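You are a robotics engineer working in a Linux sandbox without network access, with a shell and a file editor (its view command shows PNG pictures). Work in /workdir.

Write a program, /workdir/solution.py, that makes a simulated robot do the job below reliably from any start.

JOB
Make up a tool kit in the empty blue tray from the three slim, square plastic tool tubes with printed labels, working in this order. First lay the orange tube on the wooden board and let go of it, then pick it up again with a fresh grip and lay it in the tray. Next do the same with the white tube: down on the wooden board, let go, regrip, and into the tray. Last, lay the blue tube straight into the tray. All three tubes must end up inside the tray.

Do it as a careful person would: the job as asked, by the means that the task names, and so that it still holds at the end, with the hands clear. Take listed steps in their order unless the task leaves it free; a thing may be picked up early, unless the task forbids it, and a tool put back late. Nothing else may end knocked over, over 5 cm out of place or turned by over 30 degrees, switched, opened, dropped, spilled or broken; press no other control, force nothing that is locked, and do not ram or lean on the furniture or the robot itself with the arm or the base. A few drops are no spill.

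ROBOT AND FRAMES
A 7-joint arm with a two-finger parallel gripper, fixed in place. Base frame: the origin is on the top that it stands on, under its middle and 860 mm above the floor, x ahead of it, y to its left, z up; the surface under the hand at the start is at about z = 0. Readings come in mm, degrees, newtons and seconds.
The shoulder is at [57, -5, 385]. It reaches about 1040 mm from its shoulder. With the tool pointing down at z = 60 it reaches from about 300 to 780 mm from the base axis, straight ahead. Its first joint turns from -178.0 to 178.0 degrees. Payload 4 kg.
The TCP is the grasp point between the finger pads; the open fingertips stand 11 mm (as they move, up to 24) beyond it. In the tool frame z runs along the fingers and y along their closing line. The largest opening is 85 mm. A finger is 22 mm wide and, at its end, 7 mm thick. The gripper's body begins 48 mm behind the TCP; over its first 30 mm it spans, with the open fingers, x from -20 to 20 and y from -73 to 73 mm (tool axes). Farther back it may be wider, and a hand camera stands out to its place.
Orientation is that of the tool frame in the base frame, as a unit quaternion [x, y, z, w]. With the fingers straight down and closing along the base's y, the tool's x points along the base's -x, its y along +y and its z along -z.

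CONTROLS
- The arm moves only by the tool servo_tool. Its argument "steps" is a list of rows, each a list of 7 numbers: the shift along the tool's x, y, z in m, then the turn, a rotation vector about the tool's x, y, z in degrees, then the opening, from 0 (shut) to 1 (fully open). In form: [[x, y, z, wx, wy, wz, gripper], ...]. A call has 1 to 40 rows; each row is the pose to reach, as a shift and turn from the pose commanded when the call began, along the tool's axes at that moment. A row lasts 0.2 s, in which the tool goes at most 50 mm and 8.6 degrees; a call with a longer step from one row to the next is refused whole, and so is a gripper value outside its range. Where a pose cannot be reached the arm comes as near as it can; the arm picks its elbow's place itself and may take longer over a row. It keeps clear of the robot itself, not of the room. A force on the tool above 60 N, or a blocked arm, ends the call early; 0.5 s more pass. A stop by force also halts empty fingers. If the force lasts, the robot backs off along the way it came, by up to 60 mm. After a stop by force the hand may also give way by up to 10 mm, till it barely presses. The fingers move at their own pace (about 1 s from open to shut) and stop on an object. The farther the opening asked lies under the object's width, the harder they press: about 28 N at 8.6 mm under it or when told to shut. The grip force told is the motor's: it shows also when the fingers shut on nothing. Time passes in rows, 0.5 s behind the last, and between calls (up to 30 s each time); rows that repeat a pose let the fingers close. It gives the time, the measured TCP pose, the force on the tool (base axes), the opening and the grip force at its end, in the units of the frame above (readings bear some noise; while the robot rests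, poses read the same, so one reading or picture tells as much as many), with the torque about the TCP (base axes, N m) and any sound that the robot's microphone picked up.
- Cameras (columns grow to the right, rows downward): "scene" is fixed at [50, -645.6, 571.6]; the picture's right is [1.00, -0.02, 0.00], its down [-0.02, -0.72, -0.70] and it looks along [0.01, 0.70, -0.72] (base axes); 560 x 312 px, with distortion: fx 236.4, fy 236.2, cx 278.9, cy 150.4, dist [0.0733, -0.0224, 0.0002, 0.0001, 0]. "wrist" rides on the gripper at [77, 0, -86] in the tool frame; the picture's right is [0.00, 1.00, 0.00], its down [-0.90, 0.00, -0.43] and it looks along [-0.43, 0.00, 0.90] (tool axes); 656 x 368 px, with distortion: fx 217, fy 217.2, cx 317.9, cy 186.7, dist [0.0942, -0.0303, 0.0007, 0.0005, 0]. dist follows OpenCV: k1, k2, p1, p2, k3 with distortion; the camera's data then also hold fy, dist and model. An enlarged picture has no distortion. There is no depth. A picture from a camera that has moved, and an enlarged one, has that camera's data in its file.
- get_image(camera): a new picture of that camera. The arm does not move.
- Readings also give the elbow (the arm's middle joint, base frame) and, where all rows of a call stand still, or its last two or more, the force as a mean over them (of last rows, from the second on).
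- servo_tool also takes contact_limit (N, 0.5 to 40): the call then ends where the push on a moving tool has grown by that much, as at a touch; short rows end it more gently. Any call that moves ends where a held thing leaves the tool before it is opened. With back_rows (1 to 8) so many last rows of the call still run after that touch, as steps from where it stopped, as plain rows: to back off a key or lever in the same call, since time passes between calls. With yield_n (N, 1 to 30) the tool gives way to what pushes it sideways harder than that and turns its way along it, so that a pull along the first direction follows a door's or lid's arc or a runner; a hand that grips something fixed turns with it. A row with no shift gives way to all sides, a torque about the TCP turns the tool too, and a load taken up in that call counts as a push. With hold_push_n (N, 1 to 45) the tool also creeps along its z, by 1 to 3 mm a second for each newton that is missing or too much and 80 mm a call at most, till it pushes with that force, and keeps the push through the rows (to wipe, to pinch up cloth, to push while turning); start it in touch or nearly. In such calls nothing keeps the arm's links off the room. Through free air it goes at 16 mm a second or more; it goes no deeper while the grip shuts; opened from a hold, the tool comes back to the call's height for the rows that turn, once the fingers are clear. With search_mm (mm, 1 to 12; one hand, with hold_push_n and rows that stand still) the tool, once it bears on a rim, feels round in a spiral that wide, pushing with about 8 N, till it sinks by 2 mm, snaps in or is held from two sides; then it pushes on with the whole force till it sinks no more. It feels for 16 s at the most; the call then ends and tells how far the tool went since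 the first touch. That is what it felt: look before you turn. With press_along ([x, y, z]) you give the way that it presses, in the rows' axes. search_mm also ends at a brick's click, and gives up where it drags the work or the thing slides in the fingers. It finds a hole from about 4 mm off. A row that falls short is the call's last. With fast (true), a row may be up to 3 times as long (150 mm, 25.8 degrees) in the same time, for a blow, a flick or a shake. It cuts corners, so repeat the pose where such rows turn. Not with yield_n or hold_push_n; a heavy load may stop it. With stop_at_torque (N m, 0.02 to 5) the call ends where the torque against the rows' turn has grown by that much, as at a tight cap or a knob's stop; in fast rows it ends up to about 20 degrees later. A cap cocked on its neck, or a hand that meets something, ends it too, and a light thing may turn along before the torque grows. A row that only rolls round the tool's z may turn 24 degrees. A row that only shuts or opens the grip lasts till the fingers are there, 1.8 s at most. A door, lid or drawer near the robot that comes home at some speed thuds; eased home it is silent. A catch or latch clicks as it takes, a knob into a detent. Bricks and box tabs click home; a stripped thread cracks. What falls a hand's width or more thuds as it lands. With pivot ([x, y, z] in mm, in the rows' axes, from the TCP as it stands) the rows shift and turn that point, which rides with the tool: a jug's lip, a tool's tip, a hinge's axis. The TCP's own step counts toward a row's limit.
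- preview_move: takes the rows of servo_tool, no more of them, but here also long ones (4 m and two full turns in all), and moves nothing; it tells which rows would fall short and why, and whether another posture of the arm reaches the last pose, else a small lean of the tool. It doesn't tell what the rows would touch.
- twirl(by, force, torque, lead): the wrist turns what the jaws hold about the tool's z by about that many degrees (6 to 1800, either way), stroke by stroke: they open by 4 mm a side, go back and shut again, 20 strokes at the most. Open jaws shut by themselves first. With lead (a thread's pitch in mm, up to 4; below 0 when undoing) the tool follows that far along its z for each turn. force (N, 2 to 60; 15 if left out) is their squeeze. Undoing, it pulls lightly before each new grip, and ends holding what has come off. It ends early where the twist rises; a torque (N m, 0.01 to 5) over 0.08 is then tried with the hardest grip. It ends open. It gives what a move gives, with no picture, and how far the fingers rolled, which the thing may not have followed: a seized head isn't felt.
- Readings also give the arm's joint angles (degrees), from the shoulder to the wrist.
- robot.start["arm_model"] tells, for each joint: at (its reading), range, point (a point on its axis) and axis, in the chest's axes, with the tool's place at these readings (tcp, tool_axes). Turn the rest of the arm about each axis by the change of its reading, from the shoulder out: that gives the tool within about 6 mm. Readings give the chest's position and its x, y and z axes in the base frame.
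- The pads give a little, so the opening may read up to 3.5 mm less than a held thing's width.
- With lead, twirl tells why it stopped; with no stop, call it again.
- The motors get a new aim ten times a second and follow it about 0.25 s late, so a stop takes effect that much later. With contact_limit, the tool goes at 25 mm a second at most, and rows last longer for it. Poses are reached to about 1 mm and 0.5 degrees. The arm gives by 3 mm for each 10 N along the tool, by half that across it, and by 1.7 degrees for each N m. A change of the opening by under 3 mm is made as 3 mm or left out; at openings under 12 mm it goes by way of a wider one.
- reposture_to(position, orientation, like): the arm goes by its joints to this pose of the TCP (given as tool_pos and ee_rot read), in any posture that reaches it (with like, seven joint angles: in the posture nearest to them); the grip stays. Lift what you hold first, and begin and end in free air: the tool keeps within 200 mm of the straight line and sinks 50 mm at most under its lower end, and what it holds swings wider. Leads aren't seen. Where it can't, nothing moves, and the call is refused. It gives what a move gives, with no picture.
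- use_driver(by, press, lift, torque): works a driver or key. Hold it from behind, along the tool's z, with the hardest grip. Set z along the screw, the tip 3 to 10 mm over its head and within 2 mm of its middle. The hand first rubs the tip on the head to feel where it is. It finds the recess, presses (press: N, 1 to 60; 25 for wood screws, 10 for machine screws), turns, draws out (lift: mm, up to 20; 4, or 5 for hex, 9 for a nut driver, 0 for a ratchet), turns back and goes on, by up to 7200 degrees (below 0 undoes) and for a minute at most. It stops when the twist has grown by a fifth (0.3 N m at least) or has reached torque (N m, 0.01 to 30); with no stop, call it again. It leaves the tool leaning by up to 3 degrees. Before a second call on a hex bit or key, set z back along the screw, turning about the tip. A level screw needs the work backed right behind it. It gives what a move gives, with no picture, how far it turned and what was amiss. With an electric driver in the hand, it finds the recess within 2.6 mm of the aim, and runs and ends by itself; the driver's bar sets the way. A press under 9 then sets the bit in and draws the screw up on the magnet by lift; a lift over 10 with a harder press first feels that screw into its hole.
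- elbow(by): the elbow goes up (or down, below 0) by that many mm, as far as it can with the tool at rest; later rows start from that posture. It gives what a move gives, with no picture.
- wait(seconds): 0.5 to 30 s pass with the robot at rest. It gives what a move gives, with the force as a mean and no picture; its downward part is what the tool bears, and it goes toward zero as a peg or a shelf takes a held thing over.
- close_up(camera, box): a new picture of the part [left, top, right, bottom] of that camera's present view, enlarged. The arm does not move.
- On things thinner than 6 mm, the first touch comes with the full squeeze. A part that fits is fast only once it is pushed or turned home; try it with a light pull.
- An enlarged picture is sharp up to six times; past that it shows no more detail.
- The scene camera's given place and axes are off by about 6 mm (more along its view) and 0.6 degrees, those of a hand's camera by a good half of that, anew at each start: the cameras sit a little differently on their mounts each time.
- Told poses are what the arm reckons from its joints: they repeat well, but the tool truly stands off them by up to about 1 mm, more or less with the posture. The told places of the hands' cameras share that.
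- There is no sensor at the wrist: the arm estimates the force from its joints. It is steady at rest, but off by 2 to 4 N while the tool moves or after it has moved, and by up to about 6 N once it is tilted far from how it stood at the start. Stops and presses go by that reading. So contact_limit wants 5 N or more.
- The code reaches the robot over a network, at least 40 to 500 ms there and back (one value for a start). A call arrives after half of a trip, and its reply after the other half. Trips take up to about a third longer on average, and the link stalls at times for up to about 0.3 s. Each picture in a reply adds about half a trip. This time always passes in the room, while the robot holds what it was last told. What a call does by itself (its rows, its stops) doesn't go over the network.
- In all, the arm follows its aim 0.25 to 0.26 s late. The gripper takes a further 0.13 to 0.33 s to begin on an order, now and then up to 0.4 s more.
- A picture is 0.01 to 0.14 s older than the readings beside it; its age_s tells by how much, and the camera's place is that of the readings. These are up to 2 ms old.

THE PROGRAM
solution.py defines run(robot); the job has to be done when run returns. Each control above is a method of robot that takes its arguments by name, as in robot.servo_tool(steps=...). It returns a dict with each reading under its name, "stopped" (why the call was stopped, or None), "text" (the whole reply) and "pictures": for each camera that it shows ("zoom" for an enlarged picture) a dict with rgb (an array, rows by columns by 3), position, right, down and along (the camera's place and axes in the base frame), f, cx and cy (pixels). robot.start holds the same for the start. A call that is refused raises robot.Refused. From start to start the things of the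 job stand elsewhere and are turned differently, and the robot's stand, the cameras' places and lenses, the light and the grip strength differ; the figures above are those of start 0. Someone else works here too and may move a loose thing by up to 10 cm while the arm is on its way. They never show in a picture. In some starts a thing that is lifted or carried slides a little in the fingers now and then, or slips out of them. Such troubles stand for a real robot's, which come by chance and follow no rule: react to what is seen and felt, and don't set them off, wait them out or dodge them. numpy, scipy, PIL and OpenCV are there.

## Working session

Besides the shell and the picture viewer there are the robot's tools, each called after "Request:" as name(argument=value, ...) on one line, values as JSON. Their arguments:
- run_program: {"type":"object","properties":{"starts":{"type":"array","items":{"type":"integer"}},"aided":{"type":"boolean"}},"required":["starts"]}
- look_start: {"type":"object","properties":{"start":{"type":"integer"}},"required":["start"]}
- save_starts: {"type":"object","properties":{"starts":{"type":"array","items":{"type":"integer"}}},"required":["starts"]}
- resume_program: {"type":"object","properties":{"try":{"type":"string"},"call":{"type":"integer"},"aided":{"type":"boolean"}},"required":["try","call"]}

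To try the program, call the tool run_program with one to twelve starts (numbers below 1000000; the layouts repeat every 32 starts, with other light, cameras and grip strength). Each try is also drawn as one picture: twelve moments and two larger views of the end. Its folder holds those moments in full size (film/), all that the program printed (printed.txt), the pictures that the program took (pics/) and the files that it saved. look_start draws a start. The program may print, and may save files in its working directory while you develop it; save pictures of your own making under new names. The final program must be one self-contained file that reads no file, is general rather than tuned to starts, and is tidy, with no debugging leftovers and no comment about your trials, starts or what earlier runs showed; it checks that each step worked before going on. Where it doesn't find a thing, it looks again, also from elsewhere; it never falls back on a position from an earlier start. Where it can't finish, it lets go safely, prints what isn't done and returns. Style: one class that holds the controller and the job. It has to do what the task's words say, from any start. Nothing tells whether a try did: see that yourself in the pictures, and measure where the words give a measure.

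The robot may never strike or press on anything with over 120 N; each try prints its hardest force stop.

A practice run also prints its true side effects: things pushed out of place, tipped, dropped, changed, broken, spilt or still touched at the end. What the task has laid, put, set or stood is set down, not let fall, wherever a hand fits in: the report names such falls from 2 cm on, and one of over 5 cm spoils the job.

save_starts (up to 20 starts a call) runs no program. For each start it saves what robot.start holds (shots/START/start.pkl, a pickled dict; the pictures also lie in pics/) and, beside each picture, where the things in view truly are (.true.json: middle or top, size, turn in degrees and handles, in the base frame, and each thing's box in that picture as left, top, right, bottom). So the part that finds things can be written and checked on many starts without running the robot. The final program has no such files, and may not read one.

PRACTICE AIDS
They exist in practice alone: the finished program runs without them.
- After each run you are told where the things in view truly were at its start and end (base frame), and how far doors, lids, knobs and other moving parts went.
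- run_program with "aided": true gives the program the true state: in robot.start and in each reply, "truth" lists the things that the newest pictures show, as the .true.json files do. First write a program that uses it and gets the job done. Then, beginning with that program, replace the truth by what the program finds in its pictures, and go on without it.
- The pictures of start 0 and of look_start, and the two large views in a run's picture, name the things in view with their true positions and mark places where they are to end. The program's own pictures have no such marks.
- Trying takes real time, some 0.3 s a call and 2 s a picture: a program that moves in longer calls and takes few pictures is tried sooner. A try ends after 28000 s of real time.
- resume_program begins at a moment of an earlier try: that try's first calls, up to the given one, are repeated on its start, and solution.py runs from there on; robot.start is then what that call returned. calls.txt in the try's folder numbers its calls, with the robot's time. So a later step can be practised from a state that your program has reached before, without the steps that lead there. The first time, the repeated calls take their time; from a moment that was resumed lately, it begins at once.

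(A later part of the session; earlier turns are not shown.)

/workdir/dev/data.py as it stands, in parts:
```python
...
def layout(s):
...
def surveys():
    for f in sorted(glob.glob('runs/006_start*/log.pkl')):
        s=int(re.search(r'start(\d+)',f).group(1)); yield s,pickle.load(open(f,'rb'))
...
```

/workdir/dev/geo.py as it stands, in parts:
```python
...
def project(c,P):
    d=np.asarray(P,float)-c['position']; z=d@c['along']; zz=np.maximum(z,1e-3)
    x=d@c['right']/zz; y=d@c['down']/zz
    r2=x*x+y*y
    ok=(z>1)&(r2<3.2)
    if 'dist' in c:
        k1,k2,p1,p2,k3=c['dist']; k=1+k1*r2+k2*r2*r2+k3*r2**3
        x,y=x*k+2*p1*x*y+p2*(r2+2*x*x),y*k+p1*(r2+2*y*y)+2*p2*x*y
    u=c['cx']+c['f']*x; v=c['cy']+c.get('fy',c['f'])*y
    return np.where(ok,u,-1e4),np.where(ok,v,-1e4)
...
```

```bash
cd /workdir; cat > dev/head.py <<'E'
"""Makes up a tool kit: three tool tubes go into the blue tray, two of them by way of the board.

Lengths are in mm and angles in degrees, in the base frame unless said otherwise.
"""
import itertools
from types import SimpleNamespace

import cv2
import numpy as np
from scipy import ndimage, optimize
from scipy.spatial.transform import Rotation

# The things of the job: length, width, height.
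TUBE = np.array([120.0, 18.0, 18.0])
BOARD = np.array([420.0, 270.0, 30.0])
TRAY = np.array([260.0, 140.0, 35.0])
TRAY_WALL = 4.0
TRAY_FLOOR = 4.0
LID_RADIUS = 16.0
BOTTLE_RADIUS = 41.0
PART_HEIGHT = 35.0          # allowed for whatever else lies on the board

CORNERS = np.array(list(itertools.product((-0.5, 0.5), repeat=3)))
PLAN_AREA = (-300.0, 900.0, -820.0, 920.0)      # x and y range of the plan views


class ToolKitJob:
    """Finds the things with the cameras, moves the arm among them and does the job."""

    def __init__(self, robot):
        self.robot = robot
        self.reading = robot.start
        self.board = None       # a box has a centre, axes (as columns) and a size
        self.tray = None
        self.tubes = {}         # boxes, by colour
        self.parts = []         # boxes round the things that lie on the board
        self.bottles = []       # x, y, height
        self.upstand = None     # box

E
cat > dev/see.py <<'E'
    # ------------------------------------------------------------------ geometry

    @staticmethod
    def wrap(angle):
        return (angle + 180.0) % 360.0 - 180.0

    @staticmethod
    def ramp(value, zero, one):
        return np.clip((value - zero) / (one - zero), 0.0, 1.0)

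    @staticmethod
    def heading(vector):
        return np.degrees(np.arctan2(vector[..., 1], vector[..., 0]))

    @staticmethod
    def direction(angle):
        return np.array([np.cos(np.radians(angle)), np.sin(np.radians(angle))])

    @staticmethod
    def box(x, y, foot, yaw, size):
        """An upright box that stands at height foot."""
        cos, sin = np.cos(np.radians(yaw)), np.sin(np.radians(yaw))
        return SimpleNamespace(centre=np.array([x, y, foot + size[2] / 2]), size=np.asarray(size, float),
                               axes=np.array([[cos, -sin, 0.0], [sin, cos, 0.0], [0.0, 0.0, 1.0]]))

    @staticmethod
    def corners(box):
        return box.centre + (CORNERS * box.size) @ box.axes.T

    @staticmethod
    def inset(box, xy):
        """How far these places lie inside the outline of an upright box."""
        local = (np.asarray(xy)[..., :2] - box.centre[:2]) @ box.axes[:2, :2]
        return (box.size[:2] / 2 - np.abs(local)).min(axis=-1)

    def surface(self, xy):
        """Height of the bench, the board or the tray's floor under these places."""
        height = np.zeros(np.shape(xy)[:-1])
        for box, top in ((self.tray, TRAY_FLOOR), (self.board, BOARD[2])):
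            if box is not None:
                height = np.where(self.inset(box, xy) > 0, top, height)
        return height

    # ------------------------------------------------------------------ pictures

    def make_view(self, picture):
        """A picture without distortion, with its colours and the pixels that the hand leaves free."""
        rgb = picture["rgb"]
        lens = np.array([[picture["f"], 0, picture["cx"]],
                         [0, picture.get("fy", picture["f"]), picture["cy"]], [0, 0, 1.0]])
        shown = np.ones(rgb.shape[:2], np.uint8)
        if "dist" in picture:
            rgb, shown = (cv2.undistort(image, lens, np.asarray(picture["dist"], float))
                          for image in (rgb, shown))
        rgb = cv2.GaussianBlur(rgb.astype(np.float32) / 255, (0, 0), 0.7)
        hue, saturation, value = cv2.split(cv2.cvtColor(rgb, cv2.COLOR_RGB2HSV))
        light = float(np.percentile(value, 85))
        dark = (value < 0.42 * light) & (np.ptp(rgb, axis=2) < 0.1)
        dark[:len(dark) // 2] = False
        labels = ndimage.label(dark | (shown == 0))[0]
        hand = np.isin(labels, labels[-1][labels[-1] > 0]) & dark
        hidden = ndimage.binary_dilation(hand, iterations=4) | ndimage.binary_dilation(shown == 0, iterations=2)
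        axes = np.array([picture["right"], picture["down"], picture["along"]])
        return SimpleNamespace(rgb=rgb, hue=hue, saturation=saturation, value=value, light=light,
                               free=(~hidden).astype(np.float32), matrix=lens @ axes, f=picture["f"],
                               position=np.asarray(picture["position"], float))

    @staticmethod
    def project(view, points):
        rays = (points - view.position) @ view.matrix.T
        return np.clip(rays[..., :2] / np.maximum(rays[..., 2:], 1e-3), -2e4, 2e4).astype(np.float32)

    @staticmethod
    def sample(image, pixels):
        grid = pixels if pixels.ndim == 3 else pixels[None]
        return cv2.remap(image, grid.astype(np.float32), None, cv2.INTER_LINEAR).reshape(pixels.shape[:-1])

    def outline_mask(self, view, points):
        mask = np.zeros(view.hue.shape, np.uint8)
        cv2.fillConvexPoly(mask, cv2.convexHull(np.rint(self.project(view, points)).astype(np.int32)), 1)
        return mask > 0

    def tint(self, view, low, high, saturation):
        """How well each pixel falls into a range of hues, from 0 to 1."""
        return (self.ramp(view.hue, low - 3, low + 3) * self.ramp(view.hue, high + 3, high - 3)
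                * self.ramp(view.saturation, saturation - 0.05, saturation + 0.05)
                * self.ramp(view.value, 0.12 * view.light, 0.22 * view.light))

    def paleness(self, view):
        return (self.ramp(view.saturation, 0.21, 0.13)
                * self.ramp(view.value, 0.45 * view.light, 0.6 * view.light))

    def wood(self, view):
        return self.tint(view, 22, 75, 0.16) * self.ramp(view.value, 0.35 * view.light, 0.5 * view.light)

    def tray_blue(self, view):
        return self.tint(view, 186, 232, 0.33)

    def tube_colour(self, view, colour):
        """The pixels of a tube's own colour, told apart from the like-coloured board and tray."""
        if colour == "white":
            return self.paleness(view)
        if colour == "orange":
            top = self.outline_mask(view, self.corners(self.board)) & (self.wood(view) * view.free > 0.5)
            limit = min(np.median(view.hue[top]) - 6.5, 36.0) if top.sum() > 2000 else 33.0
            return np.where(top, self.tint(view, 5, limit, 0.24), self.tint(view, 5, min(limit + 2, 33), 0.3))
        blue = self.tint(view, 206, 250, 0.24)
        inner = self.box(*self.tray.centre[:2], TRAY_FLOOR, self.heading(self.tray.axes[:, 0]),
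                         TRAY - [12, 12, TRAY_FLOOR])
        corners = self.corners(inner)
        floor = self.outline_mask(view, corners[::2]) & self.outline_mask(view, corners[1::2])
        walls = ndimage.binary_dilation(self.outline_mask(view, self.corners(self.tray)), iterations=2) & ~floor
        bare = floor & (self.tray_blue(view) > 0.5)
        if bare.any():
            green = np.percentile(view.rgb[..., 1][bare], 60)
            blue = np.where(floor, blue * self.ramp(view.rgb[..., 1], 0.9 * green, 0.8 * green), blue)
        return np.where(walls, 0, blue).astype(np.float32)

    def tube_maps(self, view, colour):
        """The tube's own colour, and that together with the white label and its print."""
        own = self.tube_colour(view, colour).astype(np.float32)
        pixels = max(3, int(5 * view.f / max(view.position[2], 90.0)) | 1)
        whole = np.minimum(own + self.paleness(view), 1) if colour != "white" else own
        return own, cv2.morphologyEx(whole, cv2.MORPH_CLOSE, np.ones((pixels, pixels), np.uint8))

    # ------------------------------------------------------------------ finding things

    @staticmethod
    def plan_grid(cell, area=PLAN_AREA):
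        return np.stack(np.meshgrid(np.arange(area[0], area[1], cell), np.arange(area[2], area[3], cell)), -1)

    def plan_view(self, views, maps, grid, height):
        """The mean of the views' maps, seen from above at this height, and how many views show each cell."""
        points = np.dstack([grid, np.broadcast_to(height, grid.shape[:2])])
        total, count = np.zeros((2, *grid.shape[:2]), np.float32)
        for view, image in zip(views, maps):
            pixels = self.project(view, points)
            free = self.sample(view.free, pixels)
            total += free * self.sample(image, pixels)
            count += free
        return total / np.maximum(count, 1e-3), count

    def match_rectangle(self, plan, grid, size, gap, band, allowed=True, number=1):
        """Places (x, y, yaw) where a rectangle of this size stands out best in a plan view."""
        cell = grid[0, 1, 0] - grid[0, 0, 0]
        reach = int((np.hypot(*size[:2]) / 2 + gap + band) / cell) + 1
        offsets = np.stack(np.meshgrid(*[np.arange(-reach, reach + 1) * cell] * 2), -1)
        yaws = np.arange(0.0, 180.0, 6.0)
        scores = []
        for yaw in yaws:
            beyond = np.abs(offsets @ self.box(0, 0, 0, yaw, size).axes[:2, :2]) - size[:2] / 2
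            inside = beyond.max(-1) < 0
            kernel = inside / inside.sum()
            for side in (0, 1):
                strip = (beyond[..., side] > gap) & (beyond[..., side] < gap + band) & (beyond[..., 1 - side] < 0)
                kernel -= 0.5 * strip / strip.sum()
            scores.append(cv2.filter2D(plan, -1, kernel.astype(np.float32), borderType=cv2.BORDER_CONSTANT))
        best, turn = np.max(scores, 0) * allowed, np.argmax(scores, 0)
        places = []
        while len(places) < number and best.max() > 0.2:
            at = np.unravel_index(best.argmax(), best.shape)
            places.append(np.array([*grid[at], yaws[turn[at]]]))
            best[np.linalg.norm(grid - grid[at], axis=-1) < size[0] / 3] = 0
        return places

    def edge_contrast(self, view, image, box, band, masked=True):
        """Inside minus outside along a box's outline in a map: the values, their weights and their normals."""
        hull = cv2.convexHull(self.project(view, self.corners(box)), clockwise=False)[:, 0]
        edges = np.roll(hull, -1, 0) - hull
        lengths = np.linalg.norm(edges, axis=1) + 1e-6
        share = (np.arange(24) + 0.5) / 24
        points = (hull[:, None] + edges[:, None] * share[:, None]).reshape(-1, 2)
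        normals = np.repeat(edges[:, ::-1] * [1, -1] / lengths[:, None], len(share), 0)
        pixels = max(1.0, band * view.f / np.linalg.norm(box.centre - view.position))
        probes = points + normals * pixels * np.array([-1.0, -0.4, 0.4, 1.0])[:, None, None]
        values = self.sample(image, probes)
        free = self.sample(view.free if masked else np.ones_like(image), probes).min(0)
        weights = np.repeat(lengths / lengths.sum(), len(share)) / len(share)
        return (values[:2].mean(0) - values[2:].mean(0)) * free, weights, normals, free

    def fit_box(self, views, maps, make_box, start, steps, bands):
        """Adjusts the numbers that make a box till its outline lies on the maps' edges."""
        def misfit(change, band):
            box = make_box(start + change * steps)
            return -sum(np.dot(*self.edge_contrast(view, image, box, band)[:2]) for view, image in zip(views, maps))

        change = np.zeros(len(start))
        for band in bands:
            simplex = np.vstack([change, change + np.eye(len(start)) * band / bands[0]])
            change = optimize.minimize(misfit, change, (band,), "Nelder-Mead",
                                       options={"initial_simplex": simplex, "xatol": 0.02, "fatol": 1e-3}).x
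        return make_box(start + change * steps)

    def find_slab(self, views, colour_map, size):
        """The board or the tray, or None where too little of its outline is seen."""
        maps = [colour_map(view).astype(np.float32) for view in views]
        grid = self.plan_grid(6.0)
        plan = self.plan_view(views, maps, grid, 0.7 * size[2])[0]
        best, best_score = None, 0.45
        for place in self.match_rectangle(plan, grid, size, 10, 25, number=2):
            box = self.fit_box(views, maps, lambda p: self.box(p[0], p[1], 0, p[2], size),
                               place, np.array([10.0, 10.0, 3.0]), (14, 6, 2.5))
            edges = [self.edge_contrast(view, image, box, 8) for view, image in zip(views, maps)]
            seen = sum(weights @ free for _, weights, _, free in edges)
            score = sum(weights @ values for values, weights, _, _ in edges) / max(seen, 0.6)
            if score > best_score:
                best, best_score = box, score
                best.score = score
        return best

    def tube_score(self, view, maps, box):
        """How surely this box is the tube: filled with its colour and label, and edged on all sides."""
        own, whole = maps
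        spots = np.array([[x, y, 0.5] for x in np.linspace(-0.45, 0.45, 19) for y in (-0.25, 0, 0.25)])
        pixels = self.project(view, box.centre + (spots * box.size) @ box.axes.T)
        if self.sample(view.free, pixels).mean() < 0.9 or self.sample(own, pixels).mean() < 0.25:
            return 0.0
        values, weights, normals, _ = self.edge_contrast(view, whole, box, 5)
        axis = (pixels[-2] - pixels[1]) / np.linalg.norm(pixels[-2] - pixels[1])
        sides = []
        for way in (axis, -axis, axis[::-1] * [1, -1], axis[::-1] * [-1, 1]):
            facing = weights * (normals @ way > 0.7)
            sides.append(facing @ values / max(facing.sum(), 1e-6))
        return self.sample(whole, pixels).mean() * (np.mean(sides) + np.sort(sides)[1]) / 2

    def find_tube(self, views, colour):
        """The tube of this colour as it lies in these views, or None."""
        maps = [self.tube_maps(view, colour) for view in views]
        span = 1.6 * max(view.position[2] for view in views)
        spots = np.array([view.position[:2] for view in views])
        low, high = spots.min(0) - span, spots.max(0) + span
        grid = self.plan_grid(3.0, (max(low[0], PLAN_AREA[0]), min(high[0], PLAN_AREA[1]),
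                                    max(low[1], PLAN_AREA[2]), min(high[1], PLAN_AREA[3])))
        height = self.surface(grid) + 0.75 * TUBE[2]
        own, whole = (self.plan_view(views, layer, grid, height)[0] for layer in zip(*maps))
        allowed = cv2.dilate(own, np.ones((13, 13), np.uint8)) > 0.3
        best, best_score = None, 0.42
        for place in self.match_rectangle(whole, grid, TUBE - [4, 2, 0], 7, 9, allowed, number=4):
            foot = float(self.surface(place[:2]))
            rough = self.box(place[0], place[1], foot, place[2], TUBE)
            shown = [self.sample(view.free, self.project(view, self.corners(rough))).mean() for view in views]
            ranks = [np.linalg.norm(view.position - rough.centre) + 2000 * (1 - part)
                     for view, part in zip(views, shown)]
            for i in np.argsort(ranks)[:2]:
                box = self.fit_box([views[i]], [maps[i][1]], lambda p: self.box(p[0], p[1], foot, p[2], TUBE),
                                   place, np.array([5.0, 5.0, 4.0]), (7, 3.5, 2))
                score = self.tube_score(views[i], maps[i], box)
                if score > best_score:
                    best, best_score = box, score
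                    best.score = score
        return best

    def find_parts(self, views):
        """Boxes round whatever covers the board."""
        grid = self.plan_grid(4.0)
        plan, count = self.plan_view(views, [self.wood(view) for view in views], grid, BOARD[2])
        covered = (plan < 0.5) & (count > 0.5) & (self.inset(self.board, grid) > 12)
        labels, number = ndimage.label(ndimage.binary_opening(ndimage.binary_fill_holes(covered), iterations=2))
        parts = []
        for label in range(1, number + 1):
            (x, y), (length, width), yaw = cv2.minAreaRect(grid[labels == label].astype(np.float32))
            parts.append(self.box(x, y, BOARD[2], yaw, [length + 4, width + 4, PART_HEIGHT]))
        return parts

    @staticmethod
    def highlights(view, pixels):
        """Pale patches up to this wide that are brighter than what is round them."""
        disc = cv2.getStructuringElement(cv2.MORPH_ELLIPSE, (pixels, pixels))
        return cv2.morphologyEx(view.rgb.min(axis=2), cv2.MORPH_TOPHAT, disc) / view.light

    def find_bottles(self, views):
        """Bottles (x, y, height), by their white lids: discs on which the views agree at one height."""
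        grid = self.plan_grid(5.0)
        maps = [self.highlights(view, 51) for view in views]
        radii = np.hypot(*np.mgrid[-6:7, -6:7]) * 5.0
        disc, ring = radii < LID_RADIUS - 2, (radii > LID_RADIUS + 4) & (radii < LID_RADIUS + 14)
        kernel = (disc / disc.sum() - ring / ring.sum()).astype(np.float32)
        heights = np.arange(180.0, 361.0, 9.0)
        scores = []
        for height in heights:
            singles = [self.plan_view([view], [image], grid, height) for view, image in zip(views, maps)]
            shown = np.array([cv2.erode(count, disc.astype(np.uint8)) > 0.9 for _, count in singles])
            discs = np.array([cv2.filter2D(plan, -1, kernel) for plan, _ in singles]) * shown
            second = np.sort(discs, axis=0)[-2]
            scores.append(np.minimum(second, 1.3 * discs.sum(0) / np.maximum(shown.sum(0), 1)))
        best, level = np.max(scores, 0), np.argmax(scores, 0)
        bottles = []
        while best.max() > 0.17:
            at = np.unravel_index(best.argmax(), best.shape)
            bottles.append(np.array([*grid[at], heights[level[at]], best.max()]))
            best[np.linalg.norm(grid - grid[at], axis=-1) < 1.6 * BOTTLE_RADIUS] = 0
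        return bottles

    def find_upstand(self, views):
        """The bench's upstand, by its pale top edge: a long line on which the views agree at one height."""
        grid = self.plan_grid(5.0)
        maps = [self.ramp(self.highlights(view, 17), 0.04, 0.16) * self.ramp(view.saturation, 0.3, 0.2)
                for view in views]
        best, best_length = None, 200.0
        for height in np.arange(70.0, 260.0, 8.0):
            plan, count = self.plan_view(views, maps, grid, height)
            marked = (plan > 0.5) & (count > 1.9)
            points, weights = grid[marked], plan[marked]
            for yaw in np.arange(0.0, 180.0, 1.0) if len(points) else ():
                offsets = points @ self.direction(yaw + 90)
                votes = np.bincount(((offsets - offsets.min()) / 5).astype(int), weights)
                votes = np.convolve(votes, np.ones(3))
                length = votes.max() * 5 / 3
                if length > best_length:
                    middle = offsets.min() + (votes.argmax() - 0.5) * 5
                    best, best_length = (points[np.abs(offsets - middle) < 12], height), length
        if best is None:
            return None
        points, height = best
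        along = np.linalg.svd(points - points.mean(0), full_matrices=False)[2][0]
        box = self.box(*points.mean(0), 0, self.heading(along), [3000, 16, height + 6])
        box.score = best_length
        return box

E
cat > dev/t4.py <<'E'
import sys,time; sys.path.insert(0,'dev')
from data import *
exec(open('dev/head.py').read()+open('dev/see.py').read())
def err(b,t,off=0):
    if b is None: return 'NONE'
    return '(%4.1f %4.1f %4.1f s%.2f)'%(*(b.centre[:2]-t[:2]),(ToolKitJob.heading(b.axes[:,0])-t[3]-off+90)%180-90,b.score)
for s,L in surveys():
    if len(sys.argv)>1 and str(s) not in sys.argv: continue
    J=ToolKitJob(SimpleNamespace(start={})); W=layout(s); t0=time.time()
    sc=J.find_slab([J.make_view(L[0][1])],J.wood,BOARD)
    V=[J.make_view(x[1]) for x in L[2:]]
    J.board=J.find_slab(V,J.wood,BOARD); J.tray=J.find_slab(V,J.tray_blue,TRAY); t1=time.time()
    print(s,'scene',err(sc,W['board']),'board',err(J.board,W['board']),'tray',err(J.tray,W['tray'],90))
    print('   ',*[c+err(J.find_tube(V,c),W['tubes'][c]) for c in W['tubes']]); t2=time.time()
    print('    parts',[(np.round(min((p.centre[:2]-t for t in W['things']),key=np.linalg.norm)).tolist(),p.size[:2].round().tolist()) for p in J.find_parts(V)])
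    B=J.find_bottles(V); t3=time.time()
    print('    lids',*['(%d %d z%d s%.2f)'%(*min((b[:2]-t for t in W['lids']),key=np.linalg.norm),b[2],b[3]) for b in B])
    u=J.find_upstand(V); p,n=W['wall']
    print('    wall',None if u is None else '%.1f %.1f h%d len%d'%((u.centre[:2]-p)@n,np.degrees(u.axes[:2,0]@n),u.size[2],u.score),'t',np.diff([t0,t1,t2,t3,time.time()]).round(1))
E
python3 dev/t4.py
```

```text
32 scene ( 1.0 -2.2  0.2 s0.66) board (-2.2 -0.8 -0.3 s0.69) tray ( 1.4 -4.7 -0.5 s0.80)
    orangeNONE white(-5.2 -0.3 -1.4 s0.76) blueNONE
    parts [([-4.0, -3.0], [71.0, 71.0]), ([-6.0, -8.0], [76.0, 76.0])]
    lids (0 -5 z288 s0.53) (0 0 z288 s0.48) (0 0 z288 s0.46) (10 0 z297 s0.43) (70 60 z270 s0.34) (-115 25 z225 s0.31) (-270 -55 z225 s0.30) (15 15 z342 s0.29) (60 -45 z270 s0.28) (-60 135 z252 s0.27) (-120 -45 z360 s0.27) (255 -5 z216 s0.24) (20 155 z198 s0.24) (115 -285 z180 s0.24) (-45 45 z306 s0.23) (165 50 z180 s0.23) (-85 80 z216 s0.22) (145 -370 z270 s0.20) (-200 -35 z270 s0.20) (10 -185 z189 s0.20) (-50 50 z351 s0.20) (90 -255 z252 s0.20) (-190 35 z189 s0.19) (65 -15 z216 s0.19) (65 -115 z351 s0.18)
    wall 10.5 0.6 h132 len658 t [0.8 1.5 1.1 0.5]
33 scene ( 2.1 10.1  0.5 s0.63) board (-1.0 -6.9  0.3 s0.60) tray (-0.5  0.3  0.2 s0.84)
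    orange(-1.8  1.0 -0.4 s0.54) whiteNONE blueNONE
    parts [([-3.0, -2.0], [77.0, 76.0]), ([-3.0, -6.0], [80.0, 80.0])]
    lids (0 0 z288 s0.66) (0 -5 z288 s0.66) (0 -5 z288 s0.63) (5 -10 z297 s0.61) (75 70 z252 s0.43) (5 10 z297 s0.41) (-90 10 z189 s0.38) (-55 140 z243 s0.30) (-240 -50 z243 s0.30) (255 0 z207 s0.29) (-105 85 z207 s0.26) (-115 20 z225 s0.25) (60 -55 z261 s0.24) (-125 -10 z351 s0.24) (65 -10 z216 s0.23) (150 -530 z216 s0.22) (35 140 z216 s0.22) (-40 60 z306 s0.22) (70 -120 z360 s0.20) (165 55 z180 s0.20) (150 -300 z234 s0.20) (-65 20 z207 s0.20) (45 -55 z351 s0.20) (-115 -60 z288 s0.20) (-20 85 z189 s0.20) (70 -125 z279 s0.20) (150 -430 z315 s0.18) (235 -30 z351 s0.18) (140 -235 z288 s0.17)
    wall 11.2 0.2 h132 len680 t [0.7 1.5 1.1 0.5]
34 scene ( 5.7 10.1  0.3 s0.86) board ( 0.5 -3.0 -0.2 s0.78) tray ( 5.6  3.6 -0.6 s0.68)
    orange( 2.2  2.0 -1.6 s0.62) white(-2.5 -1.9  0.5 s0.76) blue( 1.0 -6.6 -0.2 s0.50)
    parts [([-2.0, -1.0], [75.0, 79.0]), ([-7.0, -6.0], [83.0, 80.0])]
    lids (5 0 z297 s0.74) (-5 5 z288 s0.72) (5 0 z297 s0.69) (25 10 z315 s0.47) (210 55 z189 s0.34) (-60 -305 z180 s0.33) (135 75 z216 s0.31) (65 55 z180 s0.29) (-50 50 z207 s0.27) (125 10 z360 s0.27) (-175 90 z180 s0.27) (175 -635 z351 s0.24) (85 -205 z261 s0.23) (285 -5 z216 s0.22) (145 -175 z333 s0.21) (205 -345 z315 s0.19) (140 -575 z252 s0.19) (180 -260 z243 s0.18)
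    wall 15.1 -0.0 h132 len705 t [0.7 1.5 1.1 0.5]
35 scene (-4.5 10.2 -0.4 s0.72) board (-0.2 -1.1  0.1 s0.80) tray ( 5.5  0.7 -0.3 s0.81)
    orange( 2.5  2.3 -1.8 s0.52) white(-6.4  1.8 -0.0 s0.63) blue(447.2 566.6 15.6 s0.67)
    parts [([-1.0, 1.0], [73.0, 76.0]), ([-7.0, 1.0], [80.0, 80.0])]
    lids (2 1 z297 s0.70) (1 3 z297 s0.66) (1 4 z288 s0.63) (-41 -7 z225 s0.49) (161 4 z198 s0.39) (77 46 z216 s0.31) (-251 -127 z189 s0.30) (236 -146 z180 s0.29) (-86 235 z180 s0.27) (151 -76 z297 s0.26) (101 169 z198 s0.26) (86 4 z243 s0.25) (6 -142 z351 s0.24) (-66 -152 z252 s0.23) (96 89 z252 s0.22) (-74 -82 z315 s0.22) (136 -216 z333 s0.20) (-269 -522 z351 s0.20) (-39 -287 z180 s0.18) (-324 -422 z270 s0.18) (-129 -387 z234 s0.18) (-33 131 z198 s0.17) (36 -72 z360 s0.17)
    wall 14.8 0.0 h140 len806 t [0.7 1.4 1.1 0.5]
38 scene ( 7.2 14.2 -0.5 s0.53) board ( 4.5  0.9  0.0 s0.73) tray ( 6.8  3.9 -0.6 s0.77)
    orangeNONE white(-322.7 608.3 -29.4 s0.78) blueNONE
    parts [([6.0, 0.0], [69.0, 73.0]), ([3.0, 1.0], [80.0, 78.0])]
    lids (5 5 z288 s0.62) (5 0 z288 s0.61) (5 5 z288 s0.59) (0 5 z288 s0.54) (5 5 z288 s0.54) (40 75 z279 s0.42) (5 150 z225 s0.42) (-45 -200 z198 s0.40) (5 130 z288 s0.35) (-270 -45 z234 s0.32) (-100 -45 z198 s0.31) (-155 35 z198 s0.27) (-240 110 z180 s0.27) (415 -210 z198 s0.26) (110 60 z189 s0.23) (-165 105 z207 s0.22) (-100 90 z198 s0.22) (-40 55 z234 s0.20) (55 -50 z342 s0.20) (-10 -155 z189 s0.20) (30 -230 z180 s0.19) (-30 -60 z270 s0.18) (45 -105 z351 s0.18) (120 -180 z324 s0.18) (170 -400 z225 s0.18) (-95 105 z216 s0.17)
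    wall 20.3 0.0 h124 len840 t [0.7 1.4 1.1 0.5]
40 scene (21.4  7.7  0.2 s0.54) board (-3.9 -1.0  0.4 s0.74) tray (-3.6 -1.9 -0.2 s0.82)
    orangeNONE white(-3.0  2.8 -1.4 s0.70) blueNONE
    parts [([-5.0, -6.0], [80.0, 76.0]), ([-1.0, -2.0], [71.0, 73.0])]
    lids (-1 -3 z288 s0.74) (1 -4 z288 s0.72) (-3 -1 z288 s0.72) (0 -4 z288 s0.66) (-114 30 z189 s0.43) (39 38 z333 s0.33) (40 80 z252 s0.30) (-29 90 z180 s0.25) (-66 36 z180 s0.25) (466 -294 z189 s0.25) (-23 -71 z180 s0.22) (170 165 z189 s0.22) (516 -339 z288 s0.22) (66 -69 z360 s0.22) (-103 -51 z189 s0.20) (-126 -53 z216 s0.20) (326 -164 z180 s0.20) (156 -79 z333 s0.20) (231 -99 z279 s0.18) (341 -171 z180 s0.17) (441 -199 z333 s0.17)
    wall 12.7 -0.4 h132 len220 t [0.7 1.5 1.1 0.5]
42 scene (-4.4  0.4  0.4 s0.89) board (-3.7  4.7  0.1 s0.64) tray (-5.8  2.2  0.6 s0.73)
    orange(-4.8  2.7 -1.2 s0.68) white(-0.4  4.5  0.6 s0.78) blue(-2.9  7.0  3.8 s0.46)
    parts [([-6.0, -1.0], [80.0, 78.0]), ([-3.0, 2.0], [71.0, 75.0])]
    lids (-3 0 z288 s0.92) (-3 -1 z288 s0.91) (-1 -3 z288 s0.91) (0 0 z288 s0.82) (-94 25 z198 s0.55) (-63 -36 z216 s0.40) (-126 -13 z180 s0.37) (20 70 z270 s0.36) (26 -69 z333 s0.29) (-44 80 z180 s0.28) (531 -319 z324 s0.22) (115 45 z315 s0.22) (-61 41 z180 s0.21) (39 23 z306 s0.19) (146 115 z324 s0.19) (75 135 z198 s0.19) (111 -109 z288 s0.18) (196 -106 z243 s0.18) (471 90 z297 s0.18) (311 135 z243 s0.18) (326 -129 z216 s0.17)
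    wall 11.9 -0.6 h140 len265 t [0.7 1.4 1.1 0.5]
45 scene (-3.9 -16.3 -0.5 s0.78) board ( 3.5 -1.5 -0.1 s0.84) tray ( 4.6  3.3 -0.5 s0.86)
    orange( 2.3  6.3  0.7 s0.55) white( 1.0 -6.2 -0.1 s0.69) blueNONE
    parts [([2.0, 0.0], [73.0, 75.0]), ([-1.0, -2.0], [78.0, 78.0])]
    lids (0 5 z297 s0.84) (5 5 z288 s0.80) (0 5 z288 s0.78) (5 5 z297 s0.77) (70 60 z270 s0.40) (-105 90 z207 s0.38) (-70 115 z198 s0.35) (10 -5 z279 s0.29) (-245 -45 z243 s0.27) (-75 30 z198 s0.26) (-90 30 z180 s0.26) (160 -550 z270 s0.25) (0 125 z180 s0.25) (220 -5 z333 s0.24) (65 -45 z207 s0.24) (155 60 z180 s0.24) (-40 55 z333 s0.22) (70 -35 z288 s0.22) (-200 100 z180 s0.22) (130 -275 z180 s0.21) (50 60 z360 s0.21) (-155 10 z180 s0.21) (-15 -180 z189 s0.20) (-95 185 z234 s0.18) (370 -245 z288 s0.18) (35 -280 z180 s0.18)
    wall 19.9 0.0 h132 len723 t [0.7 1.4 1.1 0.5]
55 scene (-16.8  9.8  0.8 s0.76) board (-1.6 -0.7  0.1 s0.67) tray (-1.8  0.9  0.1 s0.83)
    orange( 2.5  3.2 -0.9 s0.44) white(-275.7 605.4 -47.8 s0.80) blue( 2.4  6.2 -3.4 s0.45)
    parts [([0.0, 0.0], [68.0, 73.0]), ([-1.0, -3.0], [78.0, 75.0])]
    lids (0 0 z288 s0.68) (0 0 z288 s0.64) (0 -5 z279 s0.60) (0 0 z288 s0.59) (5 0 z288 s0.58) (-170 20 z180 s0.48) (110 -15 z360 s0.46) (-270 -50 z234 s0.34) (30 80 z279 s0.33) (-55 55 z216 s0.28) (-5 180 z180 s0.27) (-75 85 z225 s0.26) (-15 165 z261 s0.25) (140 55 z198 s0.25) (70 0 z216 s0.24) (-75 -30 z216 s0.22) (110 -195 z342 s0.22) (-70 -30 z306 s0.21) (45 -115 z333 s0.21) (-130 145 z279 s0.20) (30 -220 z180 s0.19) (-20 -135 z207 s0.19) (-180 -65 z252 s0.18) (275 -55 z297 s0.18) (115 -280 z243 s0.18)
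    wall 10.9 0.1 h132 len772 t [0.7 1.5 1.1 0.5]
57 scene (-2.3 32.2 -0.4 s0.64) board (-0.1 -2.1  0.4 s0.75) tray ( 0.3  0.0 -0.2 s0.67)
    orange( 2.4  0.1  0.5 s0.55) white(-4.6 -1.2  0.2 s0.76) blue(83.6 601.6 -10.3 s0.62)
    parts [([-4.0, -2.0], [74.0, 73.0]), ([-6.0, -8.0], [76.0, 80.0])]
    lids (0 0 z288 s0.90) (5 0 z297 s0.89) (0 0 z297 s0.88) (0 0 z297 s0.84) (5 -5 z279 s0.44) (-90 20 z180 s0.40) (70 70 z252 s0.39) (-15 -185 z189 s0.39) (-50 140 z234 s0.34) (-110 85 z207 s0.32) (-270 -60 z225 s0.30) (60 -50 z270 s0.29) (-220 90 z180 s0.27) (-125 20 z216 s0.27) (-15 75 z198 s0.26) (-40 55 z315 s0.26) (70 0 z207 s0.25) (155 -545 z261 s0.24) (45 -50 z351 s0.24) (70 -120 z360 s0.24) (-205 -45 z270 s0.24) (160 -425 z279 s0.23) (-75 20 z207 s0.21) (305 -295 z351 s0.21) (45 145 z198 s0.20) (-70 -40 z333 s0.19) (160 50 z189 s0.19) (70 -125 z279 s0.18) (-190 30 z189 s0.18) (80 10 z261 s0.18) (75 -245 z279 s0.18) (220 5 z315 s0.18) (115 -440 z243 s0.17)
    wall 11.2 0.2 h132 len717 t [0.7 1.5 1.1 0.5]
60 scene (-5.0 14.5 -0.8 s0.57) board ( 4.6 -2.7 -0.1 s0.74) tray ( 7.5  1.0 -0.0 s0.77)
    orangeNONE white( 1.3 -4.7  0.6 s0.73) blueNONE
    parts [([3.0, -4.0], [70.0, 70.0]), ([2.0, -4.0], [75.0, 75.0])]
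    lids (5 0 z288 s0.88) (5 0 z288 s0.82) (5 -5 z288 s0.79) (5 0 z297 s0.79) (75 65 z261 s0.46) (-60 100 z297 s0.34) (-115 90 z189 s0.33) (10 15 z297 s0.30) (250 -15 z225 s0.30) (-235 -45 z243 s0.30) (-120 25 z216 s0.27) (55 -50 z252 s0.26) (-20 80 z180 s0.26) (-115 -45 z360 s0.26) (0 130 z207 s0.25) (70 -10 z216 s0.24) (175 -545 z297 s0.24) (-70 170 z189 s0.22) (65 -115 z351 s0.21) (-215 105 z189 s0.18) (145 -260 z234 s0.18) (60 -45 z360 s0.17) (215 -65 z288 s0.17)
    wall 15.5 0.1 h124 len774 t [0.7 1.4 1.1 0.5]
61 scene (13.0 17.7  0.4 s0.54) board (-0.8 -2.9 -0.2 s0.63) tray (-0.3 -0.5 -0.2 s0.84)
    orange( 3.1  0.7 -3.2 s0.43) white(-267.7 493.6 73.7 s0.78) blueNONE
    parts [([0.0, 0.0], [68.0, 72.0]), ([-2.0, -1.0], [78.0, 75.0])]
    lids (-10 0 z279 s0.74) (0 0 z288 s0.72) (0 0 z288 s0.70) (5 0 z288 s0.69) (0 5 z288 s0.60) (-90 15 z180 s0.42) (70 60 z252 s0.33) (260 -5 z207 s0.32) (-100 85 z207 s0.30) (-245 -50 z234 s0.30) (-45 130 z252 s0.30) (-120 25 z216 s0.29) (5 80 z198 s0.29) (65 -115 z351 s0.28) (60 -5 z324 s0.26) (-70 25 z198 s0.23) (55 -270 z180 s0.23) (125 -505 z216 s0.22) (170 50 z180 s0.21) (-200 95 z180 s0.21) (145 -295 z234 s0.20) (-180 -35 z279 s0.20) (145 -385 z306 s0.18) (75 -165 z234 s0.18) (30 135 z207 s0.18)
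    wall 15.6 0.1 h124 len723 t [0.7 1.5 1.1 0.5]
```

```bash
cd /workdir; cat > dev/t5.py <<'E'
import sys,time; sys.path.insert(0,'dev')
from data import *
exec(open('dev/head.py').read()+open('dev/see.py').read())
rows=[]
for s,L in surveys():
    if s not in(32,33,38,60,61): continue
    J=ToolKitJob(SimpleNamespace(start={})); W=layout(s)
    V=[J.make_view(x[1]) for x in L[2:]]
    J.board=J.find_slab(V,J.wood,BOARD); J.tray=J.find_slab(V,J.tray_blue,TRAY)
    row=[]
    for c,t in W['tubes'].items():
        v=min(V,key=lambda v:np.linalg.norm(v.position[:2]-t[:2])); u=J.project(v,np.array(t[:3],float))
        m=J.tube_maps(v,c)
        for im in(v.rgb[...,::-1]*(0.5+0.5*v.free[...,None]),np.dstack([m[0],m[1],m[1]])):
            row.append(cv2.resize(cv2.getRectSubPix((im*255).clip(0,255).astype('u1'),(70,70),tuple(map(float,u))),(210,210),interpolation=cv2.INTER_NEAREST))
    rows.append(np.hstack(row))
cv2.imwrite('dev/v.png',np.vstack(rows))
E
python3 dev/t5.py
```

```text
(no output)
```

View /workdir/dev/v.png

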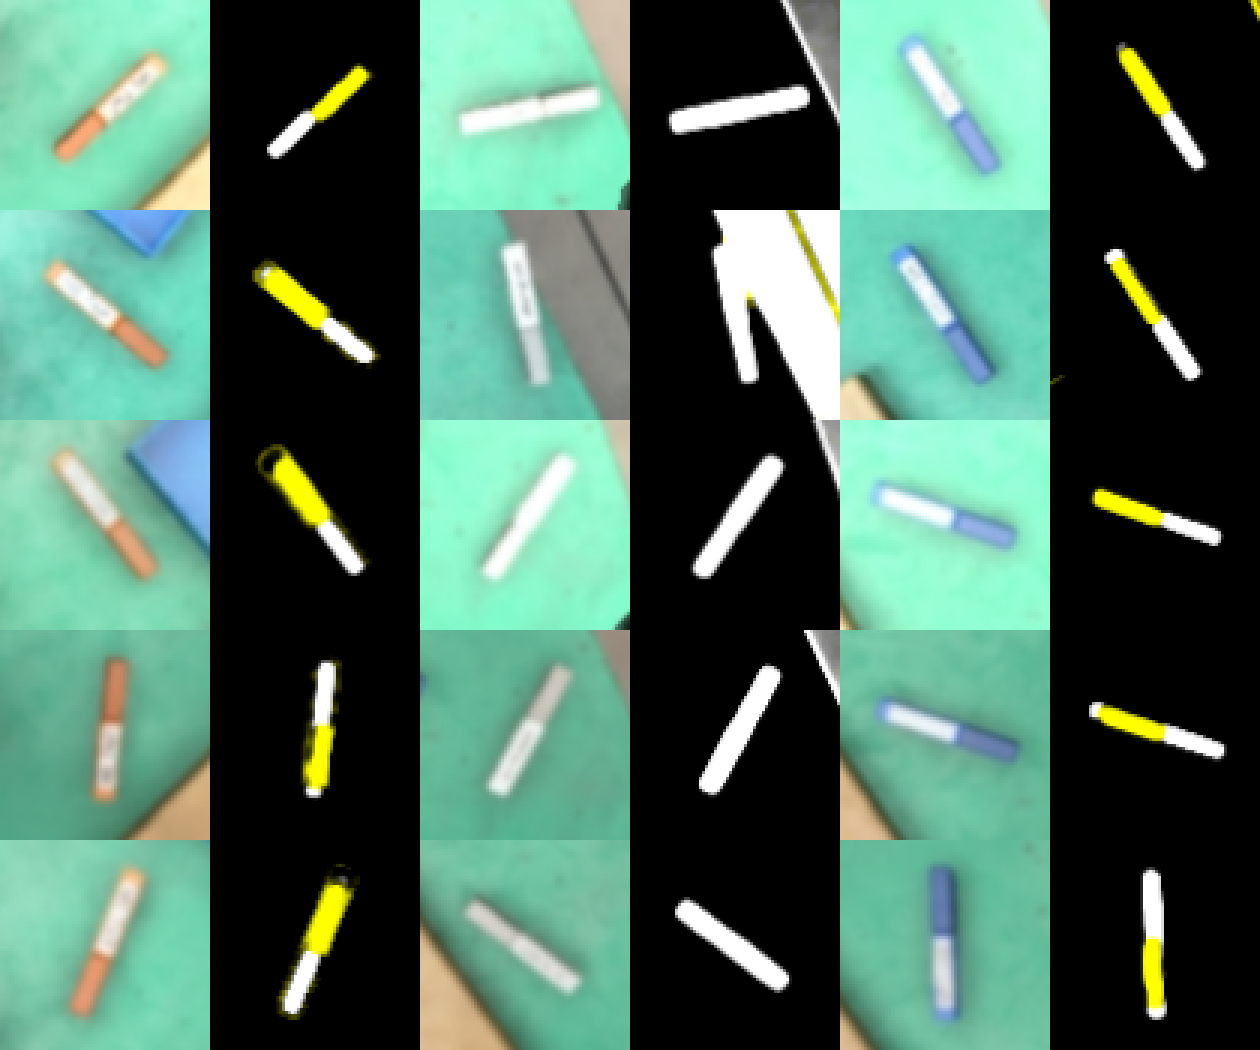

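```bash
cd /workdir; cat > dev/ed.py <<'E'
import re
def put(path,name,text):
    """replace method `name` (with its decorator) in path by text"""
    s=open(path).read()
    m=re.search(r'(    @staticmethod\n)?    def %s\(.*?(?=\n    @staticmethod\n|\n    def |\n    # -----|\n\ndef |\Z)'%name,s,re.S)
    assert m,name
    s=s[:m.start()]+(text.strip('\n')+'\n' if text.strip() else '')+s[m.end()+(0 if text.strip() else 1):]
    open(path,'w').write(s)
def sub(path,a,b):
    s=open(path).read(); assert s.count(a)==1,(s.count(a),a); open(path,'w').write(s.replace(a,b))
E
python3 - <<'E'
import sys; sys.path.insert(0,'dev')
from ed import *
F='dev/see.py'
sub(F,"return SimpleNamespace(rgb=rgb, hue=hue,","lab = cv2.cvtColor(rgb, cv2.COLOR_RGB2Lab) / np.float32(light)\n        return SimpleNamespace(rgb=rgb, lab=lab, hue=hue,")
put(F,'sample','''
    @staticmethod
    def sample(image, pixels):
        grid = pixels if pixels.ndim == 3 else pixels[None]
        values = cv2.remap(image, grid.astype(np.float32), None, cv2.INTER_LINEAR)
        return values.reshape(pixels.shape[:-1] + image.shape[2:])
''')
put(F,'highlights','')
put(F,'wood','''
    @staticmethod
    def highlights(view, width, print_width=1):
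        """By how much patches up to this many pixels wide are whiter than what is round them."""
        white = cv2.morphologyEx(view.rgb.min(axis=2), cv2.MORPH_CLOSE, np.ones((print_width,) * 2, np.uint8))
        disc = cv2.getStructuringElement(cv2.MORPH_ELLIPSE, (width, width))
        return cv2.morphologyEx(white, cv2.MORPH_TOPHAT, disc) / view.light

    def wood(self, view):
        return self.tint(view, 22, 75, 0.16) * self.ramp(view.value, 0.35 * view.light, 0.5 * view.light)
''')
put(F,'tube_colour','''
    def orange_plastic(self, view):
        """Orange that is redder than the board."""
        board = self.outline_mask(view, self.corners(self.board)) & (view.free > 0)
        wood = board & (self.wood(view) > 0.5)
        limit = min(np.median(view.hue[wood]) - 6.5, 38.0) if wood.sum() > 3000 else 28.0
        return np.where(board, self.tint(view, 3, limit, 0.2), self.tint(view, 3, 38, 0.27))

    def blue_plastic(self, view):
        """Blue that is not the tray's walls, and darker than the tray's floor."""
        blue = self.tint(view, 200, 250, 0.22)
        inner = self.box(*self.tray.centre[:2], TRAY_FLOOR, self.heading(self.tray.axes[:, 0]),
                         TRAY - [16, 16, TRAY_FLOOR])
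        corners = self.corners(inner)
        floor = self.outline_mask(view, corners[::2]) & self.outline_mask(view, corners[1::2])
        walls = ndimage.binary_dilation(self.outline_mask(view, self.corners(self.tray)), iterations=2) & ~floor
        bare = floor & (self.tray_blue(view) > 0.5)
        if bare.any():
            green = np.percentile(view.rgb[..., 1][bare], 60)
            blue = np.where(floor, blue * self.ramp(view.rgb[..., 1], 0.92 * green, 0.82 * green), blue)
        return np.where(walls, 0, blue)
''')
put(F,'tube_maps','''
    def tube_maps(self, view, colour):
        """The pixels of a tube's own colour, and those together with the white label and its print."""
        scale = view.f / max(view.position[2] - TUBE[2], 90.0)
        print_width = max(3, int(5 * scale) | 1)
        white = self.paleness(view) * self.ramp(self.highlights(view, int(36 * scale) | 1, print_width), 0.03, 0.1)
        own = white if colour == "white" else (self.orange_plastic if colour == "orange" else self.blue_plastic)(view)
        square = np.ones((print_width, print_width), np.uint8)
        whole = own if colour == "white" else np.minimum(own + white, 1)
        return own.astype(np.float32), cv2.morphologyEx(whole.astype(np.float32), cv2.MORPH_CLOSE, square)
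''')
put(F,'edge_contrast','''
    def edge_contrast(self, view, image, box, band):
        """The contrast along a box's outline: inside minus outside in a map, or any change in a colour picture."""
        hull = cv2.convexHull(self.project(view, self.corners(box)), clockwise=False)[:, 0]
        edges = np.roll(hull, -1, 0) - hull
        lengths = np.linalg.norm(edges, axis=1) + 1e-6
        share = (np.arange(24) + 0.5) / 24
        points = (hull[:, None] + edges[:, None] * share[:, None]).reshape(-1, 2)
        normals = np.repeat(edges[:, ::-1] * [1, -1] / lengths[:, None], len(share), 0)
        pixels = max(1.2, band * view.f / np.linalg.norm(box.centre - view.position))
        probes = points + normals * pixels * np.array([-1.0, -0.4, 0.4, 1.0])[:, None, None]
        values = self.sample(image, probes)
        contrast = values[:2].mean(0) - values[2:].mean(0)
        if image.ndim == 3:
            contrast = np.tanh(np.linalg.norm(contrast, axis=1) / 25)
        free = self.sample(view.free, probes).min(0)
        weights = np.repeat(np.sqrt(lengths) / np.sqrt(lengths).sum(), len(share)) / len(share)
        return SimpleNamespace(total=weights @ (contrast * free), seen=weights @ free, contrast=contrast * free,
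                               weights=weights, points=points, normals=normals)
''')
sub(F,"return -sum(np.dot(*self.edge_contrast(view, image, box, band)[:2]) for","return -sum(self.edge_contrast(view, image, box, band).total for")
sub(F,'''            seen = sum(weights @ free for _, weights, _, free in edges)
            score = sum(weights @ values for values, weights, _, _ in edges) / max(seen, 0.6)
''','''            score = sum(edge.total for edge in edges) / max(sum(edge.seen for edge in edges), 0.6)
''')
put(F,'tube_score','''
    def tube_score(self, view, maps, box):
        """How surely this box is the tube: filled with its colour and label, and edged on all sides."""
        own, whole = maps
        spots = np.array([[x, y, 0.3] for x in np.linspace(-0.44, 0.44, 19) for y in (-0.2, 0, 0.2)])
        pixels = self.project(view, box.centre + (spots * box.size) @ box.axes.T)
        if self.sample(view.free, pixels).mean() < 0.9 or self.sample(own, pixels).mean() < 0.22:
            return 0.0
        edge = self.edge_contrast(view, view.lab, box, 5)
        scale = view.f / np.linalg.norm(box.centre - view.position)
        ends_here = 1 - self.sample(own, edge.points + edge.normals * 6 * scale)
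        axis = (pixels[-2] - pixels[1]) / np.linalg.norm(pixels[-2] - pixels[1])
        sides = []
        for way in (axis, -axis, axis[::-1] * [1, -1], axis[::-1] * [-1, 1]):
            facing = edge.weights * (edge.normals @ way > 0.7)
            sides.append(facing @ (edge.contrast * ends_here) / max(facing.sum(), 1e-6))
        return self.sample(whole, pixels).mean() * (np.mean(sides) + min(sides)) / 2
''')
sub(F,"self.fit_box([views[i]], [maps[i][1]], lambda","self.fit_box([views[i]], [views[i].lab], lambda")
sub(F,"place, np.array([5.0, 5.0, 4.0]), (7, 3.5, 2))","place, np.array([4.0, 4.0, 3.0]), (7, 3.5, 2))")
sub(F,'''                if score > best_score:
                    best, best_score = box, score
                    best.score = score
        return best

    def find_parts''','''                self.dbg.append((round(score,2),box.centre.round()))
                if score > best_score:
                    best, best_score = box, score
                    best.score = score
        return best

    def find_parts''')
sub(F,"best, best_score = None, 0.42","best, best_score = None, 0.35; self.dbg=[]")
put(F,'find_bottles','''
    def find_bottles(self, views):
        """Bottles (x, y, height), by their lids: discs that all views show white at one height."""
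        grid = self.plan_grid(5.0)
        bright = [self.highlights(view, 51) for view in views]
        white = [self.paleness(view) * self.ramp(view.value, 0.7 * view.light, 0.9 * view.light) for view in views]
        radii = np.hypot(*np.mgrid[-6:7, -6:7]) * 5.0
        disc, ring = radii < LID_RADIUS - 4, (radii > LID_RADIUS + 4) & (radii < LID_RADIUS + 14)
        disc, ring = (np.float32(kernel / kernel.sum()) for kernel in (disc, ring))
        heights = np.arange(248.0, 337.0, 8.0)
        scores = []
        for height in heights:
            contrast, count, whiteness = 0.0, 0, 1.0
            for view, *maps in zip(views, bright, white):
                (spots, free), (pale, _) = (self.plan_view([view], [image], grid, height) for image in maps)
                shown = cv2.filter2D(free, -1, disc) > 0.9
                contrast = contrast + shown * cv2.filter2D(spots, -1, disc - ring)
                whiteness = np.minimum(whiteness, np.where(shown, cv2.filter2D(pale, -1, disc), 1))
                count = count + shown
            scores.append(contrast / np.maximum(count, 1) * whiteness * (count > 1))
        best, level = np.max(scores, 0), np.argmax(scores, 0)
        bottles, limit = [], 0.1
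        while best.max() > limit:
            at = np.unravel_index(best.argmax(), best.shape)
            bottles.append(np.array([*grid[at], heights[level[at]], best.max()]))
            best[np.linalg.norm(grid - grid[at], axis=-1) < 1.6 * BOTTLE_RADIUS] = 0
        return bottles
''')
sub('dev/t4.py',"print('   ',*[c+err(J.find_tube(V,c),W['tubes'][c]) for c in W['tubes']])","print('   ',*[c+err(J.find_tube(V,c),W['tubes'][c])+' fp%.2f'%max([0]+[q for q,p in J.dbg if np.linalg.norm(p[:2]-W['tubes'][c][:2])>30]) for c in W['tubes']])")
sub('dev/t4.py',"    print('    parts'","    if 0: print('    parts'")
sub('dev/t4.py',"    print('    wall'","    if 0: print('    wall'")
sub('dev/t4.py',"    print(s,'scene'","    if 0: print(s,'scene'")
sub('dev/t4.py',"print('   ',*[c","print(s,*[c")
E
python3 dev/t4.py
```

```text
32 orange( 1.3 -4.2 -0.4 s0.77) fp0.10 white(-4.5 -0.7  0.9 s0.67) fp0.00 blue(-3.9 -3.2 -1.1 s0.83) fp0.18
    lids (0 0 z288 s0.51) (0 0 z288 s0.49) (0 -5 z288 s0.45) (0 0 z288 s0.44) (70 55 z272 s0.17) (-105 80 z248 s0.12)
33 orange( 0.7 -0.9  0.4 s0.89) fp0.00 white(-1.0 -1.4  0.6 s0.72) fp0.00 blue( 0.1 -0.4  0.5 s0.89) fp0.19
    lids (0 -5 z288 s0.64) (0 0 z288 s0.62) (0 0 z288 s0.62) (0 0 z288 s0.58) (10 5 z304 s0.46) (75 65 z256 s0.18)
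34 orange( 4.5 -0.0  0.5 s0.94) fp0.17 white(-2.9 -1.0  0.2 s0.83) fp0.00 blue( 0.4 -4.0 -0.2 s0.94) fp0.30
    lids (5 0 z296 s0.74) (5 0 z296 s0.73) (5 0 z296 s0.73) (15 10 z304 s0.40) (120 25 z296 s0.21) (5 -220 z264 s0.19)
35 orange( 1.0 -0.3  0.0 s0.89) fp0.00 white(-2.4 -1.5 -0.1 s0.79) fp0.16 blue( 0.8 -3.3 -0.7 s0.91) fp0.26
    lids (2 1 z296 s0.69) (1 3 z296 s0.66) (1 -1 z296 s0.66) (-21 -12 z248 s0.32) (121 14 z320 s0.15)
38 orange( 4.7  5.9 -0.2 s0.73) fp0.08 white( 5.2 -4.7 -0.2 s0.67) fp0.34 blue( 7.1 -0.2  0.6 s0.84) fp0.24
    lids (0 5 z288 s0.58) (0 5 z288 s0.58) (5 5 z288 s0.57) (5 5 z288 s0.56) (5 5 z288 s0.54) (45 80 z272 s0.22) (5 140 z248 s0.13) (10 130 z336 s0.11)
40 orange(-1.5 -1.6 -0.5 s0.90) fp0.18 white(-3.7  2.9 -1.6 s0.78) fp0.00 blue(-3.9  0.4  0.3 s0.88) fp0.19
    lids (3 -3 z296 s0.72) (-3 -1 z288 s0.70) (-3 -4 z288 s0.68) (0 -4 z288 s0.63) (39 33 z328 s0.18) (35 80 z248 s0.17)
42 orange(-4.0  0.2  0.5 s0.93) fp0.04 white(-0.6  4.0  0.9 s0.74) fp0.42 blue(-2.5  4.7  0.1 s0.91) fp0.20
    lids (-1 1 z288 s0.90) (-3 0 z288 s0.88) (-3 -1 z288 s0.84) (-4 0 z288 s0.81) (75 40 z336 s0.25) (15 70 z264 s0.22) (141 135 z312 s0.18) (471 85 z312 s0.17) (145 125 z248 s0.14) (526 45 z256 s0.12) (536 -29 z328 s0.10)
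45 orange( 3.5  2.4 -0.0 s0.92) fp0.23 white( 1.1 -2.8 -0.2 s0.66) fp0.15 blue( 4.2 -1.9  0.8 s0.91) fp0.21
    lids (5 5 z296 s0.80) (0 5 z288 s0.79) (0 5 z288 s0.76) (0 0 z296 s0.75) (5 0 z280 s0.28) (70 65 z256 s0.28) (-105 85 z248 s0.23) (-40 75 z304 s0.12)
55 orange(-1.1  0.6  0.3 s0.86) fp0.08 white( 1.5 -1.1  2.7 s0.70) fp0.28 blue(-0.3 -1.6 -0.6 s0.88) fp0.27
    lids (5 0 z288 s0.63) (0 0 z288 s0.62) (5 0 z288 s0.60) (0 0 z288 s0.58) (0 0 z288 s0.57) (105 -15 z336 s0.11) (60 35 z336 s0.11)
57 orange(-0.2 -2.0  0.5 s0.94) fp0.09 white(-4.1 -0.5  1.0 s0.81) fp0.12 blue(-1.6 -1.5  0.8 s0.95) fp0.21
    lids (5 -5 z296 s0.96) (0 0 z296 s0.83) (0 0 z288 s0.83) (0 -5 z296 s0.80) (0 -5 z280 s0.68) (60 50 z336 s0.30) (75 -10 z336 s0.13) (185 55 z272 s0.11)
60 orange( 5.8 -0.0  0.7 s0.89) fp0.11 white( 1.5 -5.3  0.7 s0.76) fp0.00 blue( 4.1 -3.3  0.5 s0.89) fp0.24
    lids (5 0 z288 s0.85) (5 0 z288 s0.81) (5 0 z288 s0.81) (5 -5 z288 s0.71) (10 5 z280 s0.26) (70 65 z264 s0.24) (190 100 z248 s0.11)
61 orange( 0.3 -0.7 -0.6 s0.85) fp0.11 white( 0.4  1.6 -1.8 s0.75) fp0.00 blue(-0.7  0.3 -0.8 s0.88) fp0.21
    lids (0 0 z288 s0.71) (0 0 z288 s0.70) (0 0 z288 s0.69) (0 0 z288 s0.65) (5 5 z288 s0.57) (80 60 z256 s0.20) (190 55 z264 s0.10)
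```

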